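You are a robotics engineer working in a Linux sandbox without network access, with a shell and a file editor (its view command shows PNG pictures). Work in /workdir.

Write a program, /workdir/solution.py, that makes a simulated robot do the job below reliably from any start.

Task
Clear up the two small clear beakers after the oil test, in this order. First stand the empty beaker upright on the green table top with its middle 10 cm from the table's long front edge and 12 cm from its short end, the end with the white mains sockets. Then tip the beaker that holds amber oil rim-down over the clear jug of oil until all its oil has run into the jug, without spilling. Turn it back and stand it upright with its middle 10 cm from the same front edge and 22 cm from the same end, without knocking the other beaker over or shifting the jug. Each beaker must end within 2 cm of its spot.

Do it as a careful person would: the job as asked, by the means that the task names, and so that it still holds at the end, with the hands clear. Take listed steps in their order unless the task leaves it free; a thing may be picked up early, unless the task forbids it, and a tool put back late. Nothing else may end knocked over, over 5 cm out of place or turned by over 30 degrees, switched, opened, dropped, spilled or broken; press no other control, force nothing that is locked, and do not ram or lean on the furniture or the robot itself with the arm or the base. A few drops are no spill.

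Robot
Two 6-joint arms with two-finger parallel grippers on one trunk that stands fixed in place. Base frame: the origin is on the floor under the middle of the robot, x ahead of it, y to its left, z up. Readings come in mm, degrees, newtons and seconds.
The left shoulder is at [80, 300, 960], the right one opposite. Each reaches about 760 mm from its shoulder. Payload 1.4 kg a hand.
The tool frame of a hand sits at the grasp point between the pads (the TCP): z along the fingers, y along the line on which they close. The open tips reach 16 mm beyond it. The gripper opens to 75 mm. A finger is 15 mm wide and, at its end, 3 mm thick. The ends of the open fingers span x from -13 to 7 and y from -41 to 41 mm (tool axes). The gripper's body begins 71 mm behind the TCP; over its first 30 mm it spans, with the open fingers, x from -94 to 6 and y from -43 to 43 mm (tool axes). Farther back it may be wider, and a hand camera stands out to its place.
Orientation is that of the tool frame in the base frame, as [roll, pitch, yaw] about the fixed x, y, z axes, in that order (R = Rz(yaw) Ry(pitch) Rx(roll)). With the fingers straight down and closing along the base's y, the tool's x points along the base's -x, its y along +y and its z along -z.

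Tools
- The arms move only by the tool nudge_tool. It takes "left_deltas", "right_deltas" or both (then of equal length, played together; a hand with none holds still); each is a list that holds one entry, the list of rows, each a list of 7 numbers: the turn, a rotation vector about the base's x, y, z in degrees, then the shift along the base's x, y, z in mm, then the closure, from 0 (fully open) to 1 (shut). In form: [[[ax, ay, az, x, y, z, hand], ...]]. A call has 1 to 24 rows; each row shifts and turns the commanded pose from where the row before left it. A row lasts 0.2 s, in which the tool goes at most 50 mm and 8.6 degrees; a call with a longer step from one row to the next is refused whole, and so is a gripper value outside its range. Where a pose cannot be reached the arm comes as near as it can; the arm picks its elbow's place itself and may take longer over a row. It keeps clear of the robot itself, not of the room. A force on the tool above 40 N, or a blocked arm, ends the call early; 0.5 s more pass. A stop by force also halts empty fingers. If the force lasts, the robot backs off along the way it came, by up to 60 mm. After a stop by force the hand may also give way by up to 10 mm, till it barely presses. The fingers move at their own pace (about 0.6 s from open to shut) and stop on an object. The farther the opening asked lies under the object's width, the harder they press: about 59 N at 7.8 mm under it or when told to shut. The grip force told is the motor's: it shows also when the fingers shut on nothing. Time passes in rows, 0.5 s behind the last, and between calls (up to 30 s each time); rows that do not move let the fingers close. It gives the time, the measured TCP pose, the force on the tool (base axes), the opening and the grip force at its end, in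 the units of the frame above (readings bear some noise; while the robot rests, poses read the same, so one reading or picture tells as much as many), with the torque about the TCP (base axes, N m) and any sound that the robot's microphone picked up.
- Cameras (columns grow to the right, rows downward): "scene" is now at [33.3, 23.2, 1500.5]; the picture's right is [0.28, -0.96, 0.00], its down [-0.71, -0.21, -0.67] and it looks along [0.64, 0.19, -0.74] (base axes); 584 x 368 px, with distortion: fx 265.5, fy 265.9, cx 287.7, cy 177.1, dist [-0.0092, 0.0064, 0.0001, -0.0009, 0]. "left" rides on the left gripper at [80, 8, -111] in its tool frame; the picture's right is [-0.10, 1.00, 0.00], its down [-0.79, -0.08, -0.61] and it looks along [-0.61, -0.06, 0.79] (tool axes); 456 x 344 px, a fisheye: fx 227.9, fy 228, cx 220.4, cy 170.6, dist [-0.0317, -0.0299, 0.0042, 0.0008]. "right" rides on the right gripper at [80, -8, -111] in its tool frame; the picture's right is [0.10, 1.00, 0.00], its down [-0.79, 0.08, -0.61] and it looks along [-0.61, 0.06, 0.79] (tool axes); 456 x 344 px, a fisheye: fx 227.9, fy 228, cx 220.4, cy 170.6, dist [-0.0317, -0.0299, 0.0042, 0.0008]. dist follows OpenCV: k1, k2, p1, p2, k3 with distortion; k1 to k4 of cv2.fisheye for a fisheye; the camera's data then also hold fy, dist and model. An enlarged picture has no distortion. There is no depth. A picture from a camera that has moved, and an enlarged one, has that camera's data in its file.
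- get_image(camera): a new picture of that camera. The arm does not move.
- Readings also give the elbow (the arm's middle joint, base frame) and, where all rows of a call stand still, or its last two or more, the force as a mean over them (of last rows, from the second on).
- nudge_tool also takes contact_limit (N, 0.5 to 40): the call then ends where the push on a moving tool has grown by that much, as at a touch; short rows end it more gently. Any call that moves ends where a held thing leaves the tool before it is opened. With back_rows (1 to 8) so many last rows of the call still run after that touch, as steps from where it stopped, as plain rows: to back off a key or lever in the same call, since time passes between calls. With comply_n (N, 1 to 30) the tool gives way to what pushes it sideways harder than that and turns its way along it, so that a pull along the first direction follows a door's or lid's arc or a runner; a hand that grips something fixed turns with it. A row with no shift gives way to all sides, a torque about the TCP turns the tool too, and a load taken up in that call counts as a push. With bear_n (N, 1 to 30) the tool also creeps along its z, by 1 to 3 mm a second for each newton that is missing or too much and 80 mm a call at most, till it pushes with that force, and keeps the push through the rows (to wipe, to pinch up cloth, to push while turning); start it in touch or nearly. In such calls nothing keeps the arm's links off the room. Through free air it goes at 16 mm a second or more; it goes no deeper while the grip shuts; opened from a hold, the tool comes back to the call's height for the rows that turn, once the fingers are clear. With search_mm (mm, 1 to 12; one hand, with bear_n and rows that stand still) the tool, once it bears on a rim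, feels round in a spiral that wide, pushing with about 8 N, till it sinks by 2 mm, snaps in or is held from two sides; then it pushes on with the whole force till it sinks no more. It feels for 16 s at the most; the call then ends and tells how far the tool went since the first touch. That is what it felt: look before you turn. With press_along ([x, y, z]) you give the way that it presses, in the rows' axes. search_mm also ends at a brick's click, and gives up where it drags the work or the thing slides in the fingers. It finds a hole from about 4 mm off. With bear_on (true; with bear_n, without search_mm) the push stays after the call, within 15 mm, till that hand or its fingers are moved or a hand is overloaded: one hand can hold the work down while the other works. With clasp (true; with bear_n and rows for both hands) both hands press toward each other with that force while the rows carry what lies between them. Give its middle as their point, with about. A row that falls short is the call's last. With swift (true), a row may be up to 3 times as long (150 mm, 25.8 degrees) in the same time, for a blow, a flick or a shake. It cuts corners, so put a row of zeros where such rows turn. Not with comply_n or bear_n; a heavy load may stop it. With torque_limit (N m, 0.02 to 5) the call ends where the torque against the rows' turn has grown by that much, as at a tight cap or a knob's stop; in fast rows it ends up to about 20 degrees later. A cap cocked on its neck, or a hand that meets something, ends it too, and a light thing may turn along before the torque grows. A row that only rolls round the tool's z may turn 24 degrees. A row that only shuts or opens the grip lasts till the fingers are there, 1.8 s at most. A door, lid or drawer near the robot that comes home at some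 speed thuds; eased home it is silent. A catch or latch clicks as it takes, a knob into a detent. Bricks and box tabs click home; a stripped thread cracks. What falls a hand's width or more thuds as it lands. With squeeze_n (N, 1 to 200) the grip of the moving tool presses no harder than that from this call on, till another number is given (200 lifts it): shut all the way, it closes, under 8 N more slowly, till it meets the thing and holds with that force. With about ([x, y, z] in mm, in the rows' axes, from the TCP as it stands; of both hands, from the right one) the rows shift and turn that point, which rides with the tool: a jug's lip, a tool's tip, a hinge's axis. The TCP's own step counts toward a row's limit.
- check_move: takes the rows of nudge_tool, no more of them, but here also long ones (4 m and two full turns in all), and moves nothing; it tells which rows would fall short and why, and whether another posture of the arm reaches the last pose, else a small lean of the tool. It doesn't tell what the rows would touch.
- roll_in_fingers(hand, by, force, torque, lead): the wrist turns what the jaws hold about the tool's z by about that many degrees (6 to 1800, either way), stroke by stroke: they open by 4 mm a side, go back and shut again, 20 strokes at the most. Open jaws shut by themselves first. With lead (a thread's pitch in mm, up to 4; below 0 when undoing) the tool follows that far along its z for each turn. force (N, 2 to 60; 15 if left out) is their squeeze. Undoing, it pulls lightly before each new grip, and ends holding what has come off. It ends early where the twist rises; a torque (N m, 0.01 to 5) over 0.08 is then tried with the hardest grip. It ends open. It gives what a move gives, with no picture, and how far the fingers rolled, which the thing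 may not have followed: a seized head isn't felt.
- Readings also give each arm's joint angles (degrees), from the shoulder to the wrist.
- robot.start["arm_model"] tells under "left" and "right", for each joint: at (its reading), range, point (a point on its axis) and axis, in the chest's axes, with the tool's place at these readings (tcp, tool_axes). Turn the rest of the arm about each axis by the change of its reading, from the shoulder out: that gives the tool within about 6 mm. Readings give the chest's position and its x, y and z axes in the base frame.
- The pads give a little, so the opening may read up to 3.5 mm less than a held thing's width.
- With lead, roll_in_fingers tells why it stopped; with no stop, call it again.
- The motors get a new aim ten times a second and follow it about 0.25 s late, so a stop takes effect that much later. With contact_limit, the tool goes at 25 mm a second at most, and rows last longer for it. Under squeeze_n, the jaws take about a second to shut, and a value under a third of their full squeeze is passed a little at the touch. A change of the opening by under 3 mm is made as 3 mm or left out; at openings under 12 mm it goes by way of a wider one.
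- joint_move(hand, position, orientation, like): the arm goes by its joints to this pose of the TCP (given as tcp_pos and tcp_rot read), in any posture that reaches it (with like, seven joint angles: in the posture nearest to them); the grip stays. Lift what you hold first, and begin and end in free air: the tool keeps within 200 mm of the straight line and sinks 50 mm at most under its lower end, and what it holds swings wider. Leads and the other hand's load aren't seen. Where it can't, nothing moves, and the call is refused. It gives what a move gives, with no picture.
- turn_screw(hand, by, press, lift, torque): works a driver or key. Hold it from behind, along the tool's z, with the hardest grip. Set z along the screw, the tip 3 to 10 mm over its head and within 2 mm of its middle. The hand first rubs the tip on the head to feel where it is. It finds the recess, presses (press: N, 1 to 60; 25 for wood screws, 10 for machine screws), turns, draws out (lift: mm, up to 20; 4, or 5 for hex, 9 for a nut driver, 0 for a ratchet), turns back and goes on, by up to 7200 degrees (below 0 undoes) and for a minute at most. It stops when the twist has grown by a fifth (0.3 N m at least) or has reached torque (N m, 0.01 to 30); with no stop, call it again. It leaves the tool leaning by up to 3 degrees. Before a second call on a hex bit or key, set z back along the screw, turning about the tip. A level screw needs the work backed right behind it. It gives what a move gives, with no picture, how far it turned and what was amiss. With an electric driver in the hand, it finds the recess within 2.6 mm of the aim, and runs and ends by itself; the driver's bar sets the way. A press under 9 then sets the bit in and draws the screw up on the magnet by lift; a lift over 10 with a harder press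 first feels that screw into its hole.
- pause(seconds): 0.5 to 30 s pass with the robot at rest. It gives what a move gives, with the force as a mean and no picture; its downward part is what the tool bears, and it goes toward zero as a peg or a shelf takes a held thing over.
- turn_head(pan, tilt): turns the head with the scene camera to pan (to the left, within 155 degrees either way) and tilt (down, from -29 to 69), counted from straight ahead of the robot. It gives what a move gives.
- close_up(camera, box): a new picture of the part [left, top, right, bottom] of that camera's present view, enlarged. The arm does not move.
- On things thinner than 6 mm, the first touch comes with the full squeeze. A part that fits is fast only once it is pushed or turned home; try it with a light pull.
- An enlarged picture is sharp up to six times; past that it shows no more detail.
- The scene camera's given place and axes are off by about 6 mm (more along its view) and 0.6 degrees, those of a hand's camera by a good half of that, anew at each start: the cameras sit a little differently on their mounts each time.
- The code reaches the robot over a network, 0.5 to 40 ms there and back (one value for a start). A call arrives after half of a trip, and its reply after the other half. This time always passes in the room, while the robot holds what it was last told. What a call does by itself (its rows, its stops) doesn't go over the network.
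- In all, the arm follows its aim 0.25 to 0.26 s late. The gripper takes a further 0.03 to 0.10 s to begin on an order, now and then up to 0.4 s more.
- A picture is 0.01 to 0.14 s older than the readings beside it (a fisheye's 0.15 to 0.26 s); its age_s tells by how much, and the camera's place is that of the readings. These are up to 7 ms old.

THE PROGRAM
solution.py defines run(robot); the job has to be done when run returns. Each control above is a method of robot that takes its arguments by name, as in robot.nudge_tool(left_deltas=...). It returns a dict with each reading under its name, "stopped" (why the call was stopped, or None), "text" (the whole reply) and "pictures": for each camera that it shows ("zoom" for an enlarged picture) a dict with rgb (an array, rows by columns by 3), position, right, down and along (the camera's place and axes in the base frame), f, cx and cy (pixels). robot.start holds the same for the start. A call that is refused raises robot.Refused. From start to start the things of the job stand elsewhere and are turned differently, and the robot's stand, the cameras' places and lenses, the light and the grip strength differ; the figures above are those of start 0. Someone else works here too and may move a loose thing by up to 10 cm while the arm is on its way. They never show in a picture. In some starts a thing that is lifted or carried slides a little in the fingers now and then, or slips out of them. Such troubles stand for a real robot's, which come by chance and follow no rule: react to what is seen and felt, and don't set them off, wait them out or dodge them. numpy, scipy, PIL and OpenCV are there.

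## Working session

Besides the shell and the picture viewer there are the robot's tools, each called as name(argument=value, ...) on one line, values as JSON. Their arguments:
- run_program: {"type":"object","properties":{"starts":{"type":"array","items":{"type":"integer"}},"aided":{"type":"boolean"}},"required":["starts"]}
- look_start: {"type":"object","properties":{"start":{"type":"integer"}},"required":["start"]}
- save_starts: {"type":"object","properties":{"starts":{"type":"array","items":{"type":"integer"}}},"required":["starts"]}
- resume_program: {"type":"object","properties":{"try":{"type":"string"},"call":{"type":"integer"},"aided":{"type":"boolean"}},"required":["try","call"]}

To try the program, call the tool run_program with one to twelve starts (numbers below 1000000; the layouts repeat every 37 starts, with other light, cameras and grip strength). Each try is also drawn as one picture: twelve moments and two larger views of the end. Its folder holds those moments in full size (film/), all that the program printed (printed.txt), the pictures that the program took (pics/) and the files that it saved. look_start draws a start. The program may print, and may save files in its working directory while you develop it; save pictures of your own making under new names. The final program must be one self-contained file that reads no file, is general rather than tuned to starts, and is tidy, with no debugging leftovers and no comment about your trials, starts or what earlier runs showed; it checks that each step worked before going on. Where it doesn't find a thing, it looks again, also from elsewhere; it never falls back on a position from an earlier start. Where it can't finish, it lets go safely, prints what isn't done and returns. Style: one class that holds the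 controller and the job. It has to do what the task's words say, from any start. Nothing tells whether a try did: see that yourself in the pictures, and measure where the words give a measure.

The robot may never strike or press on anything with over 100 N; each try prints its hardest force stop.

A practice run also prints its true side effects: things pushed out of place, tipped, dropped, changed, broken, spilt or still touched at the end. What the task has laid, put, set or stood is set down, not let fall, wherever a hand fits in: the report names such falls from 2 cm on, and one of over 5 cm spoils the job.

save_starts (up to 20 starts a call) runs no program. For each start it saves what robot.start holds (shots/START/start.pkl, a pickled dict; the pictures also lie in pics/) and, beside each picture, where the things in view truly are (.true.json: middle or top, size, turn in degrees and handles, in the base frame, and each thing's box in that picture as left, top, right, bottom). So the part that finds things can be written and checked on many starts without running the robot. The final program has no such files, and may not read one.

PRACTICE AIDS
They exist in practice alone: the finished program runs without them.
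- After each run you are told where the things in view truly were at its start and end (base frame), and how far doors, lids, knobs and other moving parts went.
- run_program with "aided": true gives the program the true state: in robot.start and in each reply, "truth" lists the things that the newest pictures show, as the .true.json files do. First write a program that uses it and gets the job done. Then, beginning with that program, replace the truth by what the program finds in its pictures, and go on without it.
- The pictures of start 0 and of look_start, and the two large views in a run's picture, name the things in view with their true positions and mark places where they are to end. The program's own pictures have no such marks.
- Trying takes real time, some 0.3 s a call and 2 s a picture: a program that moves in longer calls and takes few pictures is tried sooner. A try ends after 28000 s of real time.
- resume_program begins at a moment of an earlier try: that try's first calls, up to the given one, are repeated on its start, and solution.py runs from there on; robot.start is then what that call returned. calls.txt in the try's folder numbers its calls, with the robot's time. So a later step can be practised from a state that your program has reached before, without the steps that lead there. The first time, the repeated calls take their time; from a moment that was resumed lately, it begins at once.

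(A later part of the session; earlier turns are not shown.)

View /workdir/pics/grid0.png

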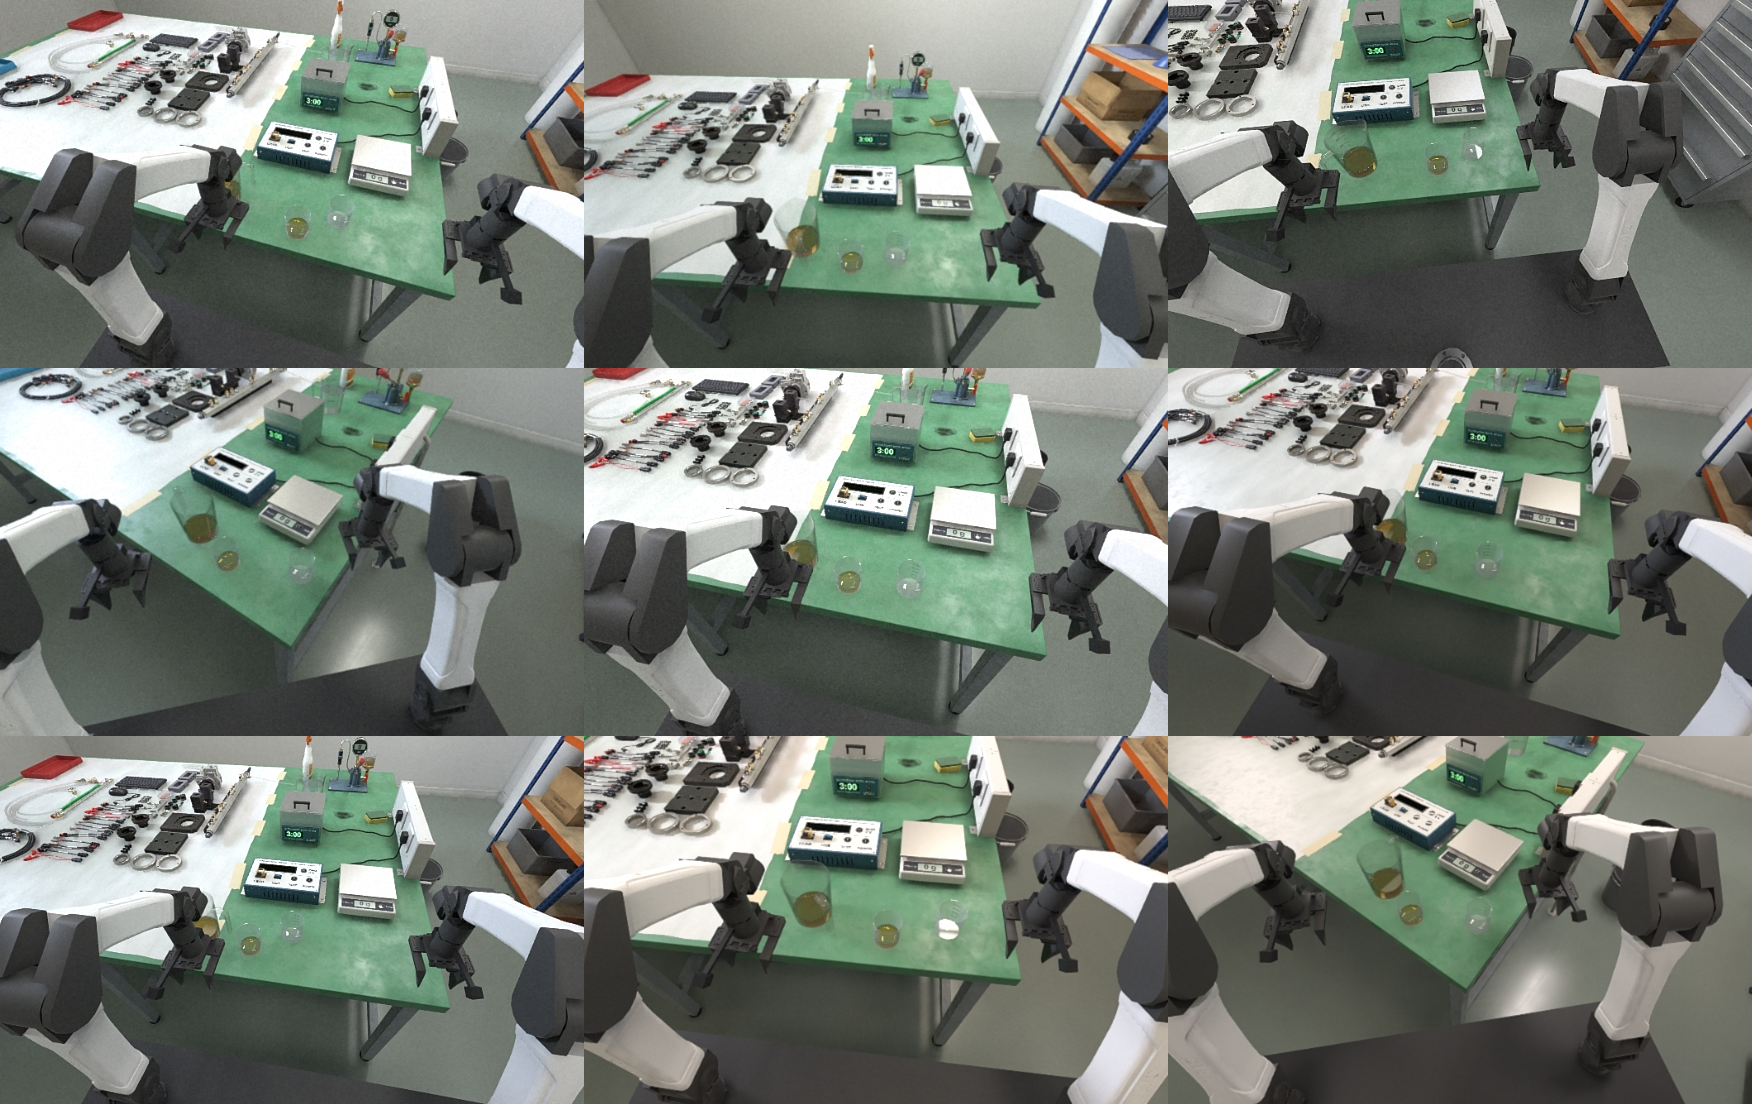

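View /workdir/pics/grid1.png

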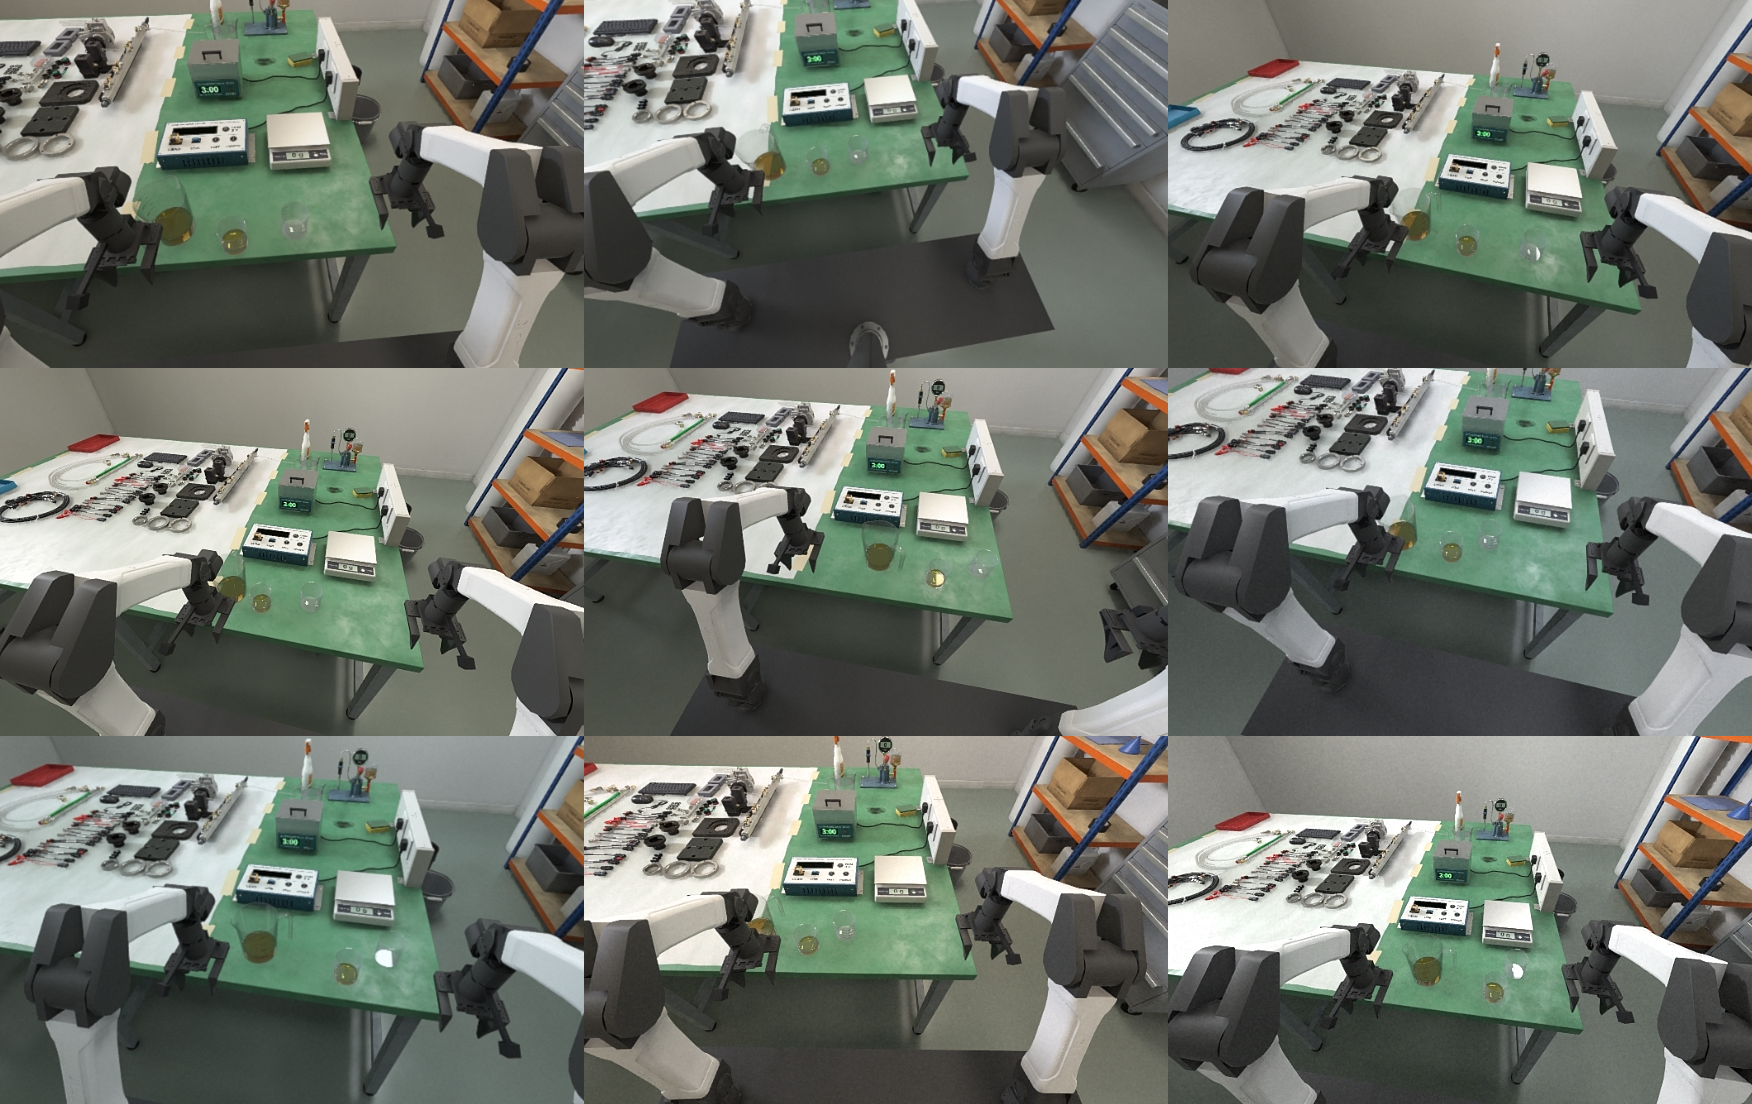

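View /workdir/pics/grid3.png

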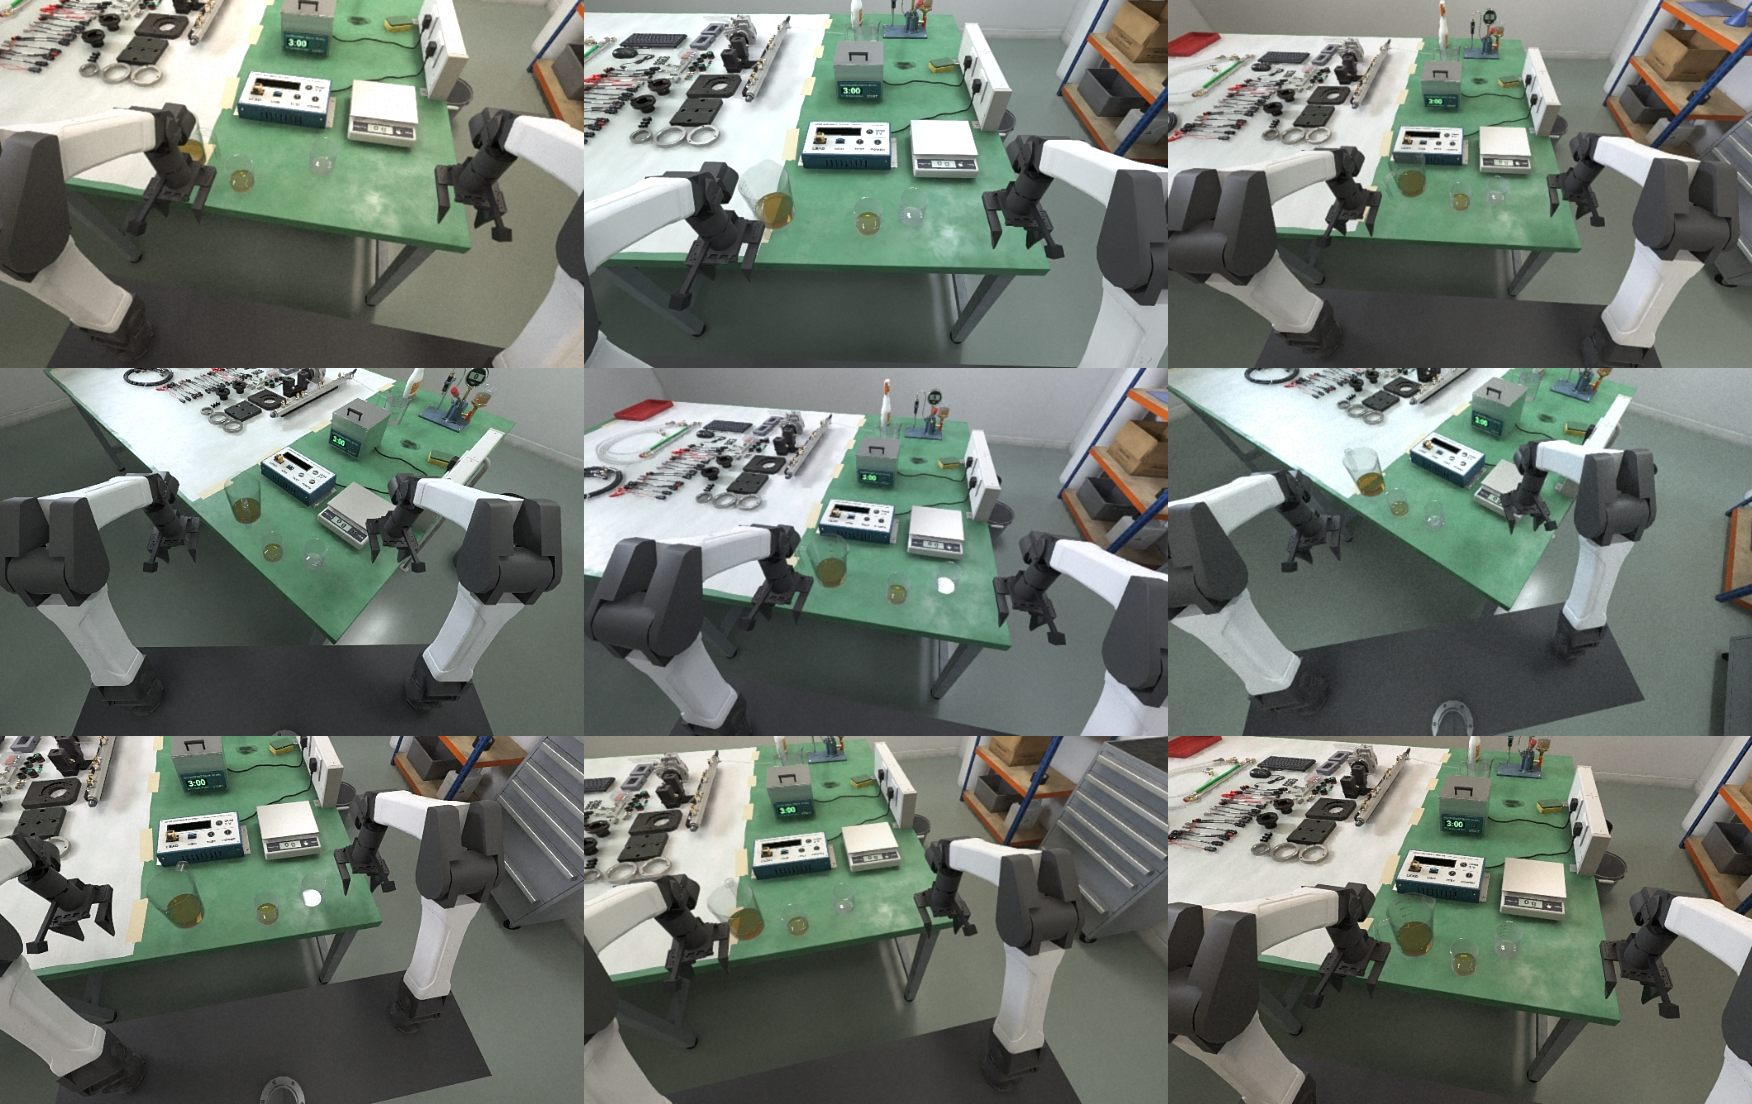

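```bash
cd /workdir; cat > solution.py <<'E'
import numpy as np, pickle
def run(robot):
    s=robot.start
    print(s['truth'])
    p=s['pictures']['scene']
    def proj(p,X):
        d=np.array(X)-p['position']
        return np.array([p['cx']+p['f']*(d@p['right'])/(d@p['along']),p['cy']+p['f']*(d@p['down'])/(d@p['along'])])
    out=[]
    for t in s['truth']:
        if t['name'] in('graduated beaker','spray beaker','oil jug'):
            u,v=proj(p,t['centre'])
            w=45 if 'jug' in t['name'] else 25
            r=robot.close_up(camera='scene',box=[int(u-w),int(v-w),int(u+w),int(v+w)])
            print({k:(v if k!='rgb' else v.shape) for k,v in r['pictures']['zoom'].items()})
            print(r['text'])
            print(r.keys())
    u,v=proj(p,[500,50,800])
    r=robot.close_up(camera='scene',box=[int(u-140),int(v-80),int(u+140),int(v+80)])
    print({k:(v if k!='rgb' else v.shape) for k,v in r['pictures']['zoom'].items()})
    r=robot.nudge_tool(left_deltas=[[[0,0,0,0,0,30,0]]*4])
    print(r.keys(),r['pictures'].keys()); print(r['text'])
    r=robot.check_move(left_deltas=[[[0,-90,0,0,0,0,0],[0,0,0,500,0,0,0]]])
    print(r)
    r=robot.close_up(camera='left',box=[100,60,350,300])
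    print({k:(v if k!='rgb' else v.shape) for k,v in r['pictures']['zoom'].items()})
    r=robot.turn_head(pan=0,tilt=55)
    print(r.keys(),r['pictures'].keys()); print(r['text'])
    print(dir(robot))
E
```

```text
(no output)
```

run_program(starts=[2], aided=true)

```text
start 2: the program ran to its end; ended at 2 s after 8 calls; force stops 0; side effects: none; picture: runs/004_start2/film.png
truly, at the start (base frame, mm): graduated beaker middle [531.0, -128.0, 840.0], turned 130.0 degrees; green table top top [500.0, 50.0, 800.0], turned -90.0 degrees; spray beaker middle [483.0, -8.0, 840.0], turned -8.0 degrees; oil jug middle [505.0, 245.0, 872.0], turned 138.0 degrees; tare key middle [688.0, -146.0, 842.0], slid to -0.0 (shut 0.0, open 2.0); parts scale middle [772.0, -100.0, 829.0], turned -90.0 degrees; socket latch button middle [750.0, 285.0, 883.0], slid to -0.0 (shut 0.0, open 4.0)
truly, at the end (base frame, mm): graduated beaker middle [531.0, -128.0, 840.0], turned 130.0 degrees; green table top top [500.0, 50.0, 800.0], turned -90.0 degrees; spray beaker middle [483.0, -8.0, 840.0], turned -8.0 degrees; oil jug middle [505.0, 245.0, 872.0], turned 138.0 degrees; tare key middle [688.0, -146.0, 842.0], slid to -0.0 (shut 0.0, open 2.0); parts scale middle [772.0, -100.0, 829.0], turned -90.0 degrees
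truly, parts that move: tare key slides from 0 (shut) to 2 (open) mm: -0 at the start, -0 to -0 on the way, -0 at the end; socket latch button slides from 0 (shut) to 4 (open) mm: -0 at the start, -0 to -0 on the way, -0 at the end
': -90.0}, {'name': 'spray beaker', 'centre': [483.0, -8.0, 840.0], 'size': [72.0, 70.0, 80.0], 'yaw': -8.0, 'tilt': 0, 'foot_top_z': [800.0, 880.0]}, {'name': 'oil jug', 'centre': [505.0, 245.0, 872.0], 'size': [173.0, 120.0, 145.0], 'yaw': 138.0, 'tilt': 0, 'foot_top_z': [800.0, 945.0], 'handles': [[445.0, 298.0, 880.0]]}, {'name': 'tare key', 'centre': [688.0, -146.0, 842.0], 'handles': [[688.0, -146.0, 844.0]], 'moves': 'slides', 'axis': [0.0, 0.0, -1.0], 'now': -0.0, 'shut_open': [0.0, 2.0]}, {'name': 'parts scale', 'centre': [772.0, -100.0, 829.0], 'size': [196.0, 219.0, 57.0], 'yaw': -90.0, 'tilt': 0, 'foot_top_z': [800.0, 857.0]}], 'pictures': {}}
{'position': array([ 225.6,  309. , 1112.9]), 'right': array([ 0.0958,  0.9954, -0.0047]), 'down': array([ 0.7917, -0.0733,  0.6064]), 'along': array([ 0.6033, -0.0618, -0.7951]), 'f': 308.3, 'cx': 216.2, 'cy': 205.1, 'age_s': 0.185, 'rgb': (456, 456, 3)}
dict_keys(['stopped', 'text', 'clock', 'left_tcp_pos', 'left_tcp_rot', 'left_wrist_force', 'left_ft_torque', 'left_opening', 'left_grip_force', 'left_joint angles', 'left_elbow', 'right_tcp_pos', 'right_tcp_rot', 'right_wrist_force', 'right_ft_torque', 'right_opening', 'right_grip_force', 'right_joint angles', 'right_elbow', 'chest position', 'chest axes', 'head pan, tilt', 'truth', 'pictures']) dict_keys([])
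clock: 2.5
left_tcp_pos: [306.1, 301.1, 1001.4]
left_tcp_rot: [-179.7, -0.4, -179.9]
left_wrist_force: [0.0, 0.8, -2.5]
left_ft_torque: [0.02, -0.05, -0.01]
left_opening: 75.0
left_grip_force: 0.0
left_joint angles: [-0.4, 4.4, 0.0, 95.2, 80.8, 89.7, -0.3]
left_elbow: [100.0, 300.0, 1223.1]
right_tcp_pos: [399.5, -302.9, 884.3]
right_tcp_rot: [-179.7, 0.5, 180.0]
right_wrist_force: [-0.2, -0.1, -1.3]
right_ft_torque: [0.03, 0.04, -0.01]
right_opening: 75.0
right_grip_force: 0.0
right_joint angles: [-0.3, 26.8, 0.0, 93.2, 59.4, 90.3, -0.3]
right_elbow: [199.0, -301.0, 1196.1]
chest position: [-0.1, 0.1, 960.1]
chest axes: [[1.0, 0.0, 0.0], [0.0, 1.0, 0.0], [0.0, 0.0, 1.0]]
head pan, tilt: [-0.1, 55.0]
['Refused', '__class__', '__delattr__', '__dict__', '__dir__', '__doc__', '__eq__', '__firstlineno__', '__format__', '__ge__', '__getattr__', '__getattribute__', '__getstate__', '__gt__', '__hash__', '__init__', '__init_subclass__', '__le__', '__lt__', '__module__', '__ne__', '__new__', '__reduce__', '__reduce_ex__', '__repr__', '__setattr__', '__sizeof__', '__static_attributes__', '__str__', '__subclasshook__', '__weakref__', '_answer', '_n', 'start']
```

```bash
cd /workdir; ls -R runs/004_start2; cut -c1-700 runs/004_start2/printed.txt | grep -v -E '^(left_|right_|chest|head|clock)' | head -60; cat runs/004_start2/calls.txt
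```

```text
runs/004_start2:
calls.txt
film
film.png
pics
printed.txt
solution.py

runs/004_start2/film:
00_0s.png
01_0s.png
02_0s.png
03_0s.png
04_0s.png
05_0s.png
06_2s.png
07_2s.png
08_2s.png
09_2s.png
10_2s.png
11_2s.png

runs/004_start2/pics:
000_left.json
000_left.png
000_right.json
000_right.png
000_scene.json
000_scene.png
001_zoom.json
001_zoom.png
002_zoom.json
002_zoom.png
003_zoom.json
003_zoom.png
004_zoom.json
004_zoom.png
007_zoom.json
007_zoom.png
[{'name': 'graduated beaker', 'centre': [531.0, -128.0, 840.0], 'size': [72.0, 70.0, 80.0], 'yaw': 130.0, 'tilt': 0, 'foot_top_z': [800.0, 880.0]}, {'name': 'green table top', 'top': [500.0, 50.0, 800.0], 'size': [640.0, 180.0], 'yaw': -90.0}, {'name': 'spray beaker', 'centre': [483.0, -8.0, 840.0], 'size': [72.0, 70.0, 80.0], 'yaw': -8.0, 'tilt': 0, 'foot_top_z': [800.0, 880.0]}, {'name': 'oil jug', 'centre': [505.0, 245.0, 872.0], 'size': [173.0, 120.0, 145.0], 'yaw': 138.0, 'tilt': 0, 'foot_top_z': [800.0, 945.0], 'handles': [[445.0, 298.0, 880.0]]}, {'name': 'tare key', 'centre': [688.0, -146.0, 842.0], 'handles': [[688.0, -146.0, 844.0]], 'moves': 'slides', 'axis': [0.0, 0.0, -1.0], 'no
{'position': array([  25.8,   -7.6, 1487.1]), 'right': array([-0.1059, -0.9944,  0.    ]), 'down': array([-0.8419,  0.0896, -0.5321]), 'along': array([ 0.5291, -0.0563, -0.8467]), 'f': 1901.9, 'cx': 140.6, 'cy': 402.3, 'age_s': 0.052, 'rgb': (372, 584, 3)}
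7.44 times; it has an f, cx and cy of its own
dict_keys(['stopped', 'text', '7.44 times; it has an f, cx and cy of its own', 'truth', 'pictures'])
{'position': array([  25.8,   -7.6, 1487.1]), 'right': array([-0.1059, -0.9944,  0.    ]), 'down': array([-0.8419,  0.0896, -0.5321]), 'along': array([ 0.5291, -0.0563, -0.8467]), 'f': 1905.1, 'cx': 409.2, 'cy': 291.3, 'age_s': 0.029, 'rgb': (372, 584, 3)}
7.46 times; it has an f, cx and cy of its own
dict_keys(['stopped', 'text', '7.46 times; it has an f, cx and cy of its own', 'truth', 'pictures'])
{'position': array([  25.8,   -7.6, 1487.1]), 'right': array([-0.1059, -0.9944,  0.    ]), 'down': array([-0.8419,  0.0896, -0.5321]), 'along': array([ 0.5291, -0.0563, -0.8467]), 'f': 1056.8, 'cx': 712.9, 'cy': 260.9, 'age_s': 0.039, 'rgb': (372, 584, 3)}
4.14 times; it has an f, cx and cy of its own
dict_keys(['stopped', 'text', '4.14 times; it has an f, cx and cy of its own', 'truth', 'pictures'])
{'position': array([  25.8,   -7.6, 1487.1]), 'right': array([-0.1059, -0.9944,  0.    ]), 'down': array([-0.8419,  0.0896, -0.5321]), 'along': array([ 0.5291, -0.0563, -0.8467]), 'f': 531.7, 'cx': 361.9, 'cy': 205.0, 'age_s': 0.039, 'rgb': (372, 584, 3)}
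dict_keys(['stopped', 'text', 'clock', 'left_tcp_pos', 'left_tcp_rot', 'left_wrist_force', 'left_ft_torque', 'left_opening', 'left_grip_force', 'left_joint angles', 'left_elbow', 'right_tcp_pos', 'right_tcp_rot', 'right_wrist_force', 'right_ft_torque', 'right_opening', 'right_grip_force', 'right_joint angles', 'right_elbow', "left joints allow a turn about the tool's z of", 'chest position', 'chest axes', 'head pan, tilt', 'truth', 'pictures']) dict_keys([])
left joints allow a turn about the tool's z of: [120.0, -120.0]
{'stopped': None, 'text': 'every row is in reach', 'every row is in reach': '', 'truth': [{'name': 'graduated beaker', 'centre': [531.0, -128.0, 840.0], 'size': [72.0, 70.0, 80.0], 'yaw': 130.0, 'tilt': 0, 'foot_top_z': [800.0, 880.0]}, {'name': 'green table top', 'top': [500.0, 50.0, 800.0], 'size': [640.0, 180.0], 'yaw': -90.0}, {'name': 'spray beaker', 'centre': [483.0, -8.0, 840.0], 'size': [72.0, 70.0, 80.0], 'yaw': -8.0, 'tilt': 0, 'foot_top_z': [800.0, 880.0]}, {'name': 'oil jug', 'centre': [505.0, 245.0, 872.0], 'size': [173.0, 120.0, 145.0], 'yaw': 138.0, 'tilt': 0, 'foot_top_z': [800.0, 945.0], 'handles': [[445.0, 298.0, 880.0]]}, {'name': 'tare key', 'centre': [688.0, -146.0, 842.
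{'position': array([ 225.6,  309. , 1112.9]), 'right': array([ 0.0958,  0.9954, -0.0047]), 'down': array([ 0.7917, -0.0733,  0.6064]), 'along': array([ 0.6033, -0.0618, -0.7951]), 'f': 308.3, 'cx': 216.2, 'cy': 205.1, 'age_s': 0.185, 'rgb': (456, 456, 3)}
dict_keys(['stopped', 'text', 'clock', 'left_tcp_pos', 'left_tcp_rot', 'left_wrist_force', 'left_ft_torque', 'left_opening', 'left_grip_force', 'left_joint angles', 'left_elbow', 'right_tcp_pos', 'right_tcp_rot', 'right_wrist_force', 'right_ft_torque', 'right_opening', 'right_grip_force', 'right_joint angles', 'right_elbow', 'chest position', 'chest axes', 'head pan, tilt', 'truth', 'pictures']) dict_keys([])
['Refused', '__class__', '__delattr__', '__dict__', '__dir__', '__doc__', '__eq__', '__firstlineno__', '__format__', '__ge__', '__getattr__', '__getattribute__', '__getstate__', '__gt__', '__hash__', '__init__', '__init_subclass__', '__le__', '__lt__', '__module__', '__ne__', '__new__', '__reduce__', '__reduce_ex__', '__repr__', '__setattr__', '__sizeof__', '__static_attributes__', '__str__', '__subclasshook__', '__weakref__', '_answer', '_n', 'start']
1 0.0 s close_up
2 0.0 s close_up
3 0.1 s close_up
4 0.1 s close_up
5 1.4 s nudge_tool
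6 1.4 s check_move
7 1.4 s close_up
8 2.5 s turn_head
```

```bash
cd /workdir; python3 -c "
import cv2,numpy as np
I=[cv2.imread(f'runs/004_start2/pics/00{i}_zoom.png') for i in (1,2,3,4)]
cv2.imwrite('pics/z.png',np.vstack([np.hstack(I[:2]),np.hstack(I[2:])]))"
```

```text
(no output)
```

View /workdir/pics/z.png

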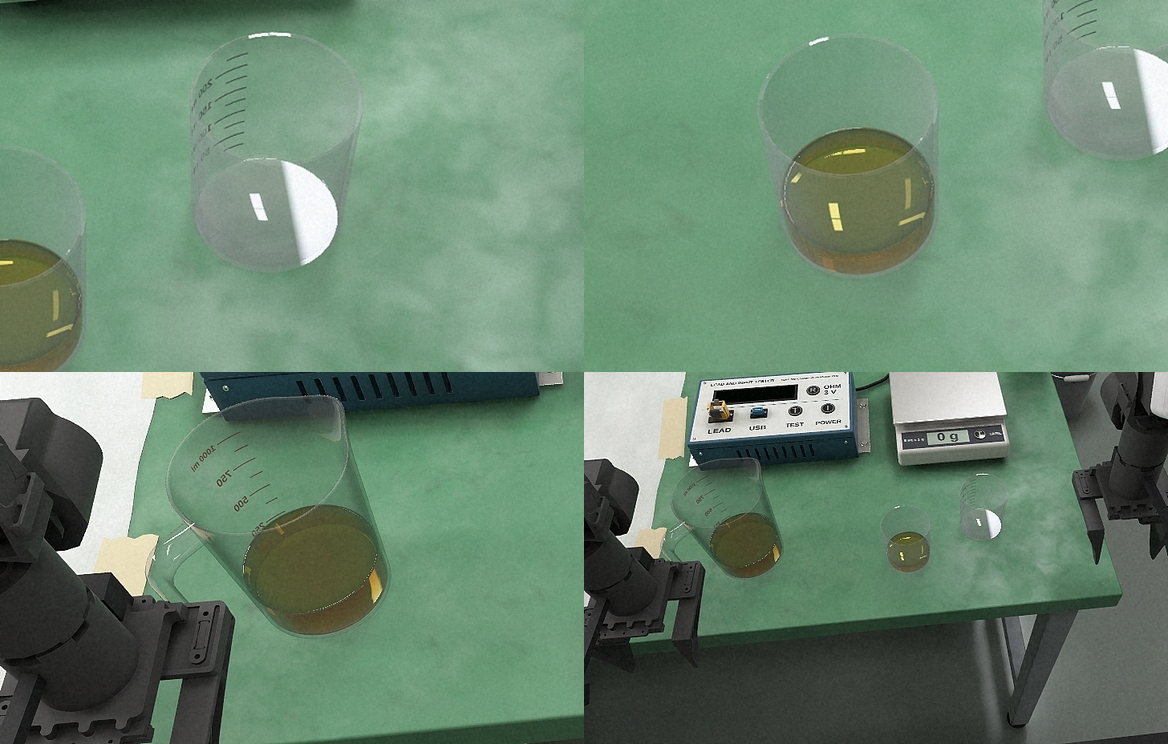

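View /workdir/runs/004_start2/film.png

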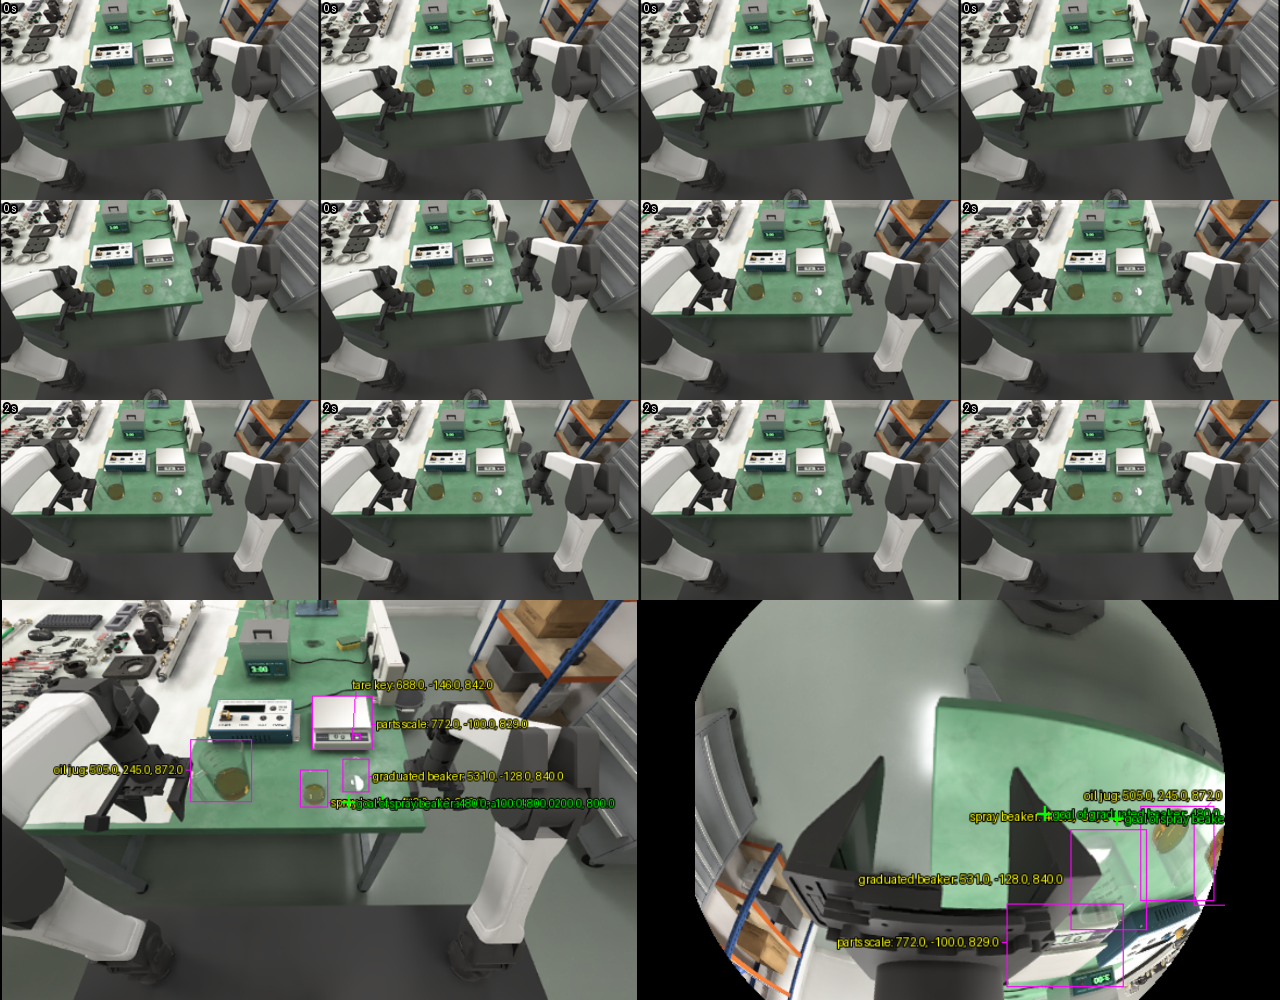

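```bash
cd /workdir; cat > base.py <<'E'
import numpy as np, pickle, cv2
from scipy.spatial.transform import Rotation as Rot
np.set_printoptions(precision=1,suppress=True,linewidth=200)
def rpy(a): return Rot.from_euler('xyz',a,degrees=True).as_matrix()
def rv(v): return Rot.from_rotvec(v,degrees=True).as_matrix()
def lg(R): return Rot.from_matrix(R).as_rotvec(degrees=True)
def toolR(yaw,pitch,roll=0):
    # z along azimuth yaw, pitch below level; camera (x) underneath
    R0=np.array([[0,0,1.],[0,1,0],[-1,0,0]])
    return rv([0,0,yaw])@rv([0,pitch,0])@R0@rv([0,0,roll])
def proj(p,X):
    d=np.asarray(X,float)-p['position']
    x,y,z=d@p['right'],d@p['down'],d@p['along']
    if p.get('model')=='fisheye':
        r=np.hypot(x,y)+1e-9; t=np.arctan2(r,z); k=p['dist']
        s=t*(1+k[0]*t**2+k[1]*t**4+k[2]*t**6+k[3]*t**8)/r
        return np.stack([p['cx']+p['f']*x*s,p['cy']+p['fy']*y*s],-1)
    x,y=x/z,y/z
    if 'dist' in p:
        k=p['dist']; r2=x*x+y*y; g=1+k[0]*r2+k[1]*r2*r2
        x,y=x*g+2*k[2]*x*y+k[3]*(r2+2*x*x),y*g+k[2]*(r2+2*y*y)+2*k[3]*x*y
    return np.stack([p['cx']+p['f']*x,p['cy']+p.get('fy',p['f'])*y],-1)
class B:
    def __init__(s,robot):
        s.robot=robot; s.r=robot.start; s.log=[]
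        s.cmd={h:s.pose(h) for h in('left','right')}; s.grip={'left':0,'right':0}
    def pose(s,h): return np.array(s.r[h+'_tcp_pos'],float),rpy(s.r[h+'_tcp_rot'])
    def go(s,h,p=None,R=None,mm=30,deg=6,grip=None,**kw):
        p0,R0=s.cmd[h]
        p=p0 if p is None else np.array(p,float); R=R0 if R is None else R
        if grip is not None: s.grip[h]=grip
        w=lg(R@R0.T); d=p-p0
        n=int(max(1,np.ceil(np.linalg.norm(d)/mm),np.ceil(np.linalg.norm(w)/deg)))
        rows=[[*map(float,w/n),*map(float,d/n),s.grip[h]]]*n
        for i in range(0,n,24):
            s.r=s.robot.nudge_tool(**{h+'_deltas':[rows[i:i+24]]},**kw)
            if s.r['stopped']: print('STOP',s.r['stopped']); break
        s.cmd[h]=(p,R)
        q,Q=s.pose(h)
        print(h,'cmd',p,'err',q-p,lg(Q@R.T),'q',np.array(s.r[h+'_joint angles']),'F',s.r[h+'_wrist_force'],'op',s.r[h+'_opening'],s.r[h+'_grip_force'],'t',s.r['clock'])
    def rec(s,tag,r,cam):
        s.log.append(dict(tag=tag,pic=r['pictures'][cam],read={k:v for k,v in s.r.items() if k not in('pictures','truth')},truth=r.get('truth')))
        return r['pictures'][cam]
    def pic(s,cam,tag=''):
        r=s.robot.get_image(camera=cam); return s.rec(tag+cam,r,cam)
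    def zoom(s,full,X,w,tag=''):
        u,v=proj(full,X)
        r=s.robot.close_up(camera='scene',box=[int(u-w),int(v-w*.63),int(u+w),int(v+w*.63)])
        return s.rec(tag+'zoom',r,'zoom')
    def save(s): pickle.dump(s.log,open('log.pkl','wb'))
E
cat base.py > solution.py; cat >> solution.py <<'E'
def run(robot):
    b=B(robot)
    h='right'
    b.go(h,[400,-300,1000])
    b.go(h,[480,-100,1080],toolR(20,30))
    b.r=robot.turn_head(pan=0,tilt=45)
    full=b.pic('scene')
    def shot(tag):
        p,R=b.pose(h); b.zoom(full,p+R@[0,0,-70],85,tag)
    shot('a')
    b.pic('right')
    b.go(h,None,toolR(20,0,90)); shot('b')
    b.go(h,None,toolR(20,0,0)); 
    b.go(h,None,toolR(20,0,-90)); shot('c')
    b.go(h,None,toolR(20,0,0)); 
    b.go(h,[450,0,1100],toolR(80,0,0)); shot('d')
    b.go(h,None,toolR(80,0,-45)); shot('e')
    b.go(h,None,toolR(80,0,45)); shot('f')
    b.go(h,None,toolR(80,0,45),grip=1); shot('g')
    b.pic('right')
    b.go(h,None,toolR(80,0,0),grip=0)
    for i in range(4): b.go(h,b.cmd[h][0]+[0,0,2])
    for i in range(4): b.go(h,b.cmd[h][0]+[2,0,0])
    for i in range(4): b.go(h,b.cmd[h][0]+[0,-2,0])
    for i in range(2): b.go(h)
    b.save()
E
```

```text
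(no output)
```

run_program(starts=[2], aided=true)

```text
start 2: the program ran to its end; ended at 41 s after 36 calls; force stops 0; side effects: none; picture: runs/005_start2/film.png
truly, at the start (base frame, mm): graduated beaker middle [531.0, -128.0, 840.0], turned 130.0 degrees; green table top top [500.0, 50.0, 800.0], turned -90.0 degrees; spray beaker middle [483.0, -8.0, 840.0], turned -8.0 degrees; oil jug middle [505.0, 245.0, 872.0], turned 138.0 degrees; tare key middle [688.0, -146.0, 842.0], slid to -0.0 (shut 0.0, open 2.0); parts scale middle [772.0, -100.0, 829.0], turned -90.0 degrees; socket latch button middle [750.0, 285.0, 883.0], slid to -0.0 (shut 0.0, open 4.0)
truly, at the end (base frame, mm): graduated beaker middle [531.0, -128.0, 840.0], turned 130.0 degrees; green table top top [500.0, 50.0, 800.0], turned -90.0 degrees; spray beaker middle [483.0, -8.0, 840.0], turned -8.0 degrees; oil jug middle [505.0, 245.0, 872.0], turned 138.0 degrees; tare key middle [688.0, -146.0, 842.0], slid to -0.0 (shut 0.0, open 2.0); power key middle [758.0, 106.0, 863.0], slid to -0.0 (shut 0.0, open 2.0); test key middle [758.0, 161.0, 863.0], slid to -0.0 (shut 0.0, open 2.0); parts scale middle [772.0, -100.0, 829.0], turned -90.0 degrees; ohm key middle [807.0, 132.0, 863.0], slid to -0.0 (shut 0.0, open 2.0); socket latch button middle [750.0, 285.0, 883.0], slid to -0.0 (shut 0.0, open 4.0)
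truly, parts that move: tare key slides from 0 (shut) to 2 (open) mm: -0 at the start, -0 to -0 on the way, -0 at the end; socket latch button slides from 0 (shut) to 4 (open) mm: -0 at the start, -0 to -0 on the way, -0 at the end; power key slides from 0 (shut) to 2 (open) mm: -0 at the start, -0 to -0 on the way, -0 at the end; test key slides from 0 (shut) to 2 (open) mm: -0 at the start, -0 to -0 on the way, -0 at the end; ohm key slides from 0 (shut) to 2 (open) mm: -0 at the start, -0 to -0 on the way, -0 at the end
5  28.9  44.9] F [-2.7, -1.5, -2.6] op 75.0 0.1 t 27.9
right cmd [ 450.    0. 1100.] err [-2.5  1.   1.4] [ 0.  -0.3 -0.1] q [ 18.7  17.1   0.  105.2 -32.5  28.9  44.9] F [-2.9, -0.1, 0.1] op 0.0 42.8 t 29.2
right cmd [ 450.    0. 1100.] err [ 2.9 -0.3 -3.4] [-0.1  0.7 -0.1] q [ 20.5  11.9   0.  109.5 -31.1  30.6   0.3] F [5.7, 2.1, 0.7] op 74.5 0.1 t 31.3
right cmd [ 450.    0. 1102.] err [ 2.7  0.1 -5. ] [-0.1  0.7 -0.1] q [ 20.6  11.9   0.  109.5 -31.   30.7   0.3] F [3.2, 0.0, 0.2] op 74.5 0.1 t 32.0
right cmd [ 450.    0. 1104.] err [ 2.1 -0.1 -5.3] [-0.   0.6 -0.1] q [ 20.6  11.6   0.  109.5 -30.8  30.7   0.3] F [2.4, 0.7, -1.4] op 74.5 0.1 t 32.7
right cmd [ 450.    0. 1106.] err [ 1.8 -0.2 -7.3] [-0.1  0.8 -0.2] q [ 20.6  11.6   0.  109.5 -30.6  30.7   0.3] F [1.0, 0.3, -1.9] op 74.5 0.2 t 33.5
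right cmd [ 450.    0. 1108.] err [ 1.6 -0.5 -8.2] [-0.2  1.  -0.1] q [ 20.5  11.4   0.  109.2 -30.   30.6   0.3] F [0.2, -1.0, -3.0] op 74.5 0.1 t 34.2
right cmd [ 452.    0. 1108.] err [ 0.2 -0.7 -6.7] [-0.1  0.7 -0.2] q [ 20.5  11.4   0.  109.  -30.   30.6   0.3] F [-3.4, -1.9, -4.1] op 74.5 0.1 t 34.9
right cmd [ 454.    0. 1108.] err [-1.  -0.2 -4. ] [ 0.   0.4 -0.1] q [ 20.5  11.5   0.  108.5 -29.8  30.6   0.3] F [-2.6, -2.3, -1.9] op 74.5 0.1 t 35.6
right cmd [ 456.    0. 1108.] err [-1.7 -0.5  0. ] [ 0.1  0.  -0.2] q [ 20.4  11.5   0.  107.9 -29.6  30.6   0.3] F [-4.0, -2.4, -1.1] op 74.5 0.0 t 36.3
right cmd [ 458.    0. 1108.] err [-2.5 -0.2  1.3] [ 0.2 -0.2 -0.2] q [ 20.4  11.6   0.  107.6 -29.7  30.6   0.3] F [-4.8, -1.2, -0.2] op 74.5 0.0 t 37.0
right cmd [ 458.   -2. 1108.] err [-2.3  0.6  1.4] [ 0.2 -0.2 -0.2] q [ 20.2  11.5   0.  107.6 -29.6  30.5   0.3] F [-4.0, -1.7, -1.3] op 74.5 0.0 t 37.7
right cmd [ 458.   -4. 1108.] err [-2.5  2.   1.4] [ 0.2 -0.2 -0. ] q [ 20.1  11.5   0.  107.6 -29.6  30.2   0.3] F [-3.1, 0.8, -1.5] op 74.5 0.1 t 38.4
right cmd [ 458.   -6. 1108.] err [-1.6  2.2  1.4] [ 0.2 -0.2 -0.1] q [ 19.8  11.5   0.  107.6 -29.6  29.9   0.3] F [-1.2, -0.5, -0.4] op 74.5 0.1 t 39.1
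right cmd [ 458.   -8. 1108.] err [-1.2  1.9  1.4] [ 0.2 -0.2  0. ] q [ 19.5  11.5   0.  107.6 -29.6  29.6   0.3] F [-1.6, 0.6, 0.2] op 74.5 0.0 t 39.9
right cmd [ 458.   -8. 1108.] err [-1.1  1.9  1.4] [ 0.2 -0.2 -0.1] q [ 19.5  11.5   0.  107.6 -29.6  29.6   0.3] F [-1.4, 0.5, 0.2] op 74.5 0.1 t 40.6
right cmd [ 458.   -8. 1108.] err [-1.1  1.9  1.4] [ 0.2 -0.2 -0.1] q [ 19.5  11.5   0.  107.6 -29.6  29.6   0.3] F [-1.4, 0.3, 0.2] op 74.5 0.2 t 41.3
```

```bash
cd /workdir; cat > mont.py <<'E'
import cv2,numpy as np,sys,glob
def mont(ims,cols,out,scale=1):
    H=max(i.shape[0] for i in ims); W=max(i.shape[1] for i in ims)
    rows=-(-len(ims)//cols); G=np.zeros((rows*H,cols*W,3),np.uint8)
    for k,i in enumerate(ims): G[k//cols*H:k//cols*H+i.shape[0],k%cols*W:k%cols*W+i.shape[1]]=i
    if scale!=1: G=cv2.resize(G,None,fx=scale,fy=scale,interpolation=cv2.INTER_AREA if scale<1 else cv2.INTER_CUBIC)
    cv2.imwrite(out,G)
if __name__=='__main__':
    cols=int(sys.argv[1]); sc=float(sys.argv[2]); fs=sys.argv[3:]
    ims=[]
    for f in fs:
        i=cv2.imread(f); cv2.putText(i,f.split('/')[-1][:-4],(4,14),0,.45,(0,255,255),1); ims.append(i)
    mont(ims,cols,'pics/m.png',sc)
E
head -14 runs/005_start2/printed.txt; ls runs/005_start2/pics | grep png | tr '\n' ' '; python3 mont.py 3 1 runs/005_start2/pics/*zoom.png runs/005_start2/pics/0[0-9][1-9]_right.png
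```

```text
right cmd [ 400. -300. 1000.] err [ 0.3 -1.6 -0.6] [-0.  -0.4  0. ] q [-0.1 25.   0.  69.4 84.7 90.3 -0.1] F [-5.5, -1.1, -2.9] op 75.0 0.0 t 1.3
right cmd [ 480. -100. 1080.] err [ 1.7 -0.3 -3.4] [-0.1  0.6 -0.3] q [27.3  2.5  0.  98.3 20.2 96.6  4.1] F [1.4, -0.6, -1.5] op 75.0 0.0 t 4.0
right cmd [ 480. -100. 1080.] err [ 0.8 -0.7  5.1] [-0.3 -0.6  0.1] q [ 19.8  -1.4   0.  139.  -48.1  89.7  89.5] F [-0.6, -1.0, 2.5] op 75.0 0.0 t 8.9
right cmd [ 480. -100. 1080.] err [ 0.1 -0.4 -6.4] [ 0.1  0.8 -0.2] q [ 28.4  -5.2   0.  132.9 -36.9  98.6   0.5] F [0.8, -0.9, -4.5] op 75.0 0.1 t 12.5
right cmd [ 480. -100. 1080.] err [ 0.7 -0.4  4.6] [ 0.5 -0.1  0.1] q [ 36.4   1.3   0.  136.3 -47.9 106.3 -89.6] F [0.1, -0.2, 1.0] op 75.0 0.0 t 16.0
right cmd [ 480. -100. 1080.] err [ 0.   1.8 -6. ] [-0.5  0.3  0.2] q [ 28.7  -5.    0.  132.9 -37.4  98.5  -0.3] F [1.4, 1.9, -0.2] op 75.0 0.1 t 19.5
right cmd [ 450.    0. 1100.] err [-2.3 -0.   2.1] [ 0.5 -0.9  0.1] q [ 20.7  10.7   0.  110.8 -32.7  30.7   0.2] F [-5.2, -1.3, -1.9] op 75.0 0.1 t 22.0
right cmd [ 450.    0. 1100.] err [ 2.6 -0.3 -4.9] [-0.2  0.9 -0. ] q [ 23.    7.3   0.  118.1 -34.8  33.1 -44.6] F [5.8, 1.8, 0.4] op 75.0 0.2 t 24.1
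right cmd [ 450.    0. 1100.] err [-2.9  1.1  0.9] [ 0.  -0.2 -0.1] q [ 18.8  17.    0.  105.3 -32.5  28.9  44.9] F [-2.7, -1.5, -2.6] op 75.0 0.1 t 27.9
right cmd [ 450.    0. 1100.] err [-2.5  1.   1.4] [ 0.  -0.3 -0.1] q [ 18.7  17.1   0.  105.2 -32.5  28.9  44.9] F [-2.9, -0.1, 0.1] op 0.0 42.8 t 29.2
right cmd [ 450.    0. 1100.] err [ 2.9 -0.3 -3.4] [-0.1  0.7 -0.1] q [ 20.5  11.9   0.  109.5 -31.1  30.6   0.3] F [5.7, 2.1, 0.7] op 74.5 0.1 t 31.3
right cmd [ 450.    0. 1102.] err [ 2.7  0.1 -5. ] [-0.1  0.7 -0.1] q [ 20.6  11.9   0.  109.5 -31.   30.7   0.3] F [3.2, 0.0, 0.2] op 74.5 0.1 t 32.0
right cmd [ 450.    0. 1104.] err [ 2.1 -0.1 -5.3] [-0.   0.6 -0.1] q [ 20.6  11.6   0.  109.5 -30.8  30.7   0.3] F [2.4, 0.7, -1.4] op 74.5 0.1 t 32.7
right cmd [ 450.    0. 1106.] err [ 1.8 -0.2 -7.3] [-0.1  0.8 -0.2] q [ 20.6  11.6   0.  109.5 -30.6  30.7   0.3] F [1.0, 0.3, -1.9] op 74.5 0.2 t 33.5
000_left.png 000_right.png 000_scene.png 005_scene.png 006_zoom.png 007_right.png 009_zoom.png 013_zoom.png 017_zoom.png 019_zoom.png 022_zoom.png 024_zoom.png 025_right.png 
```

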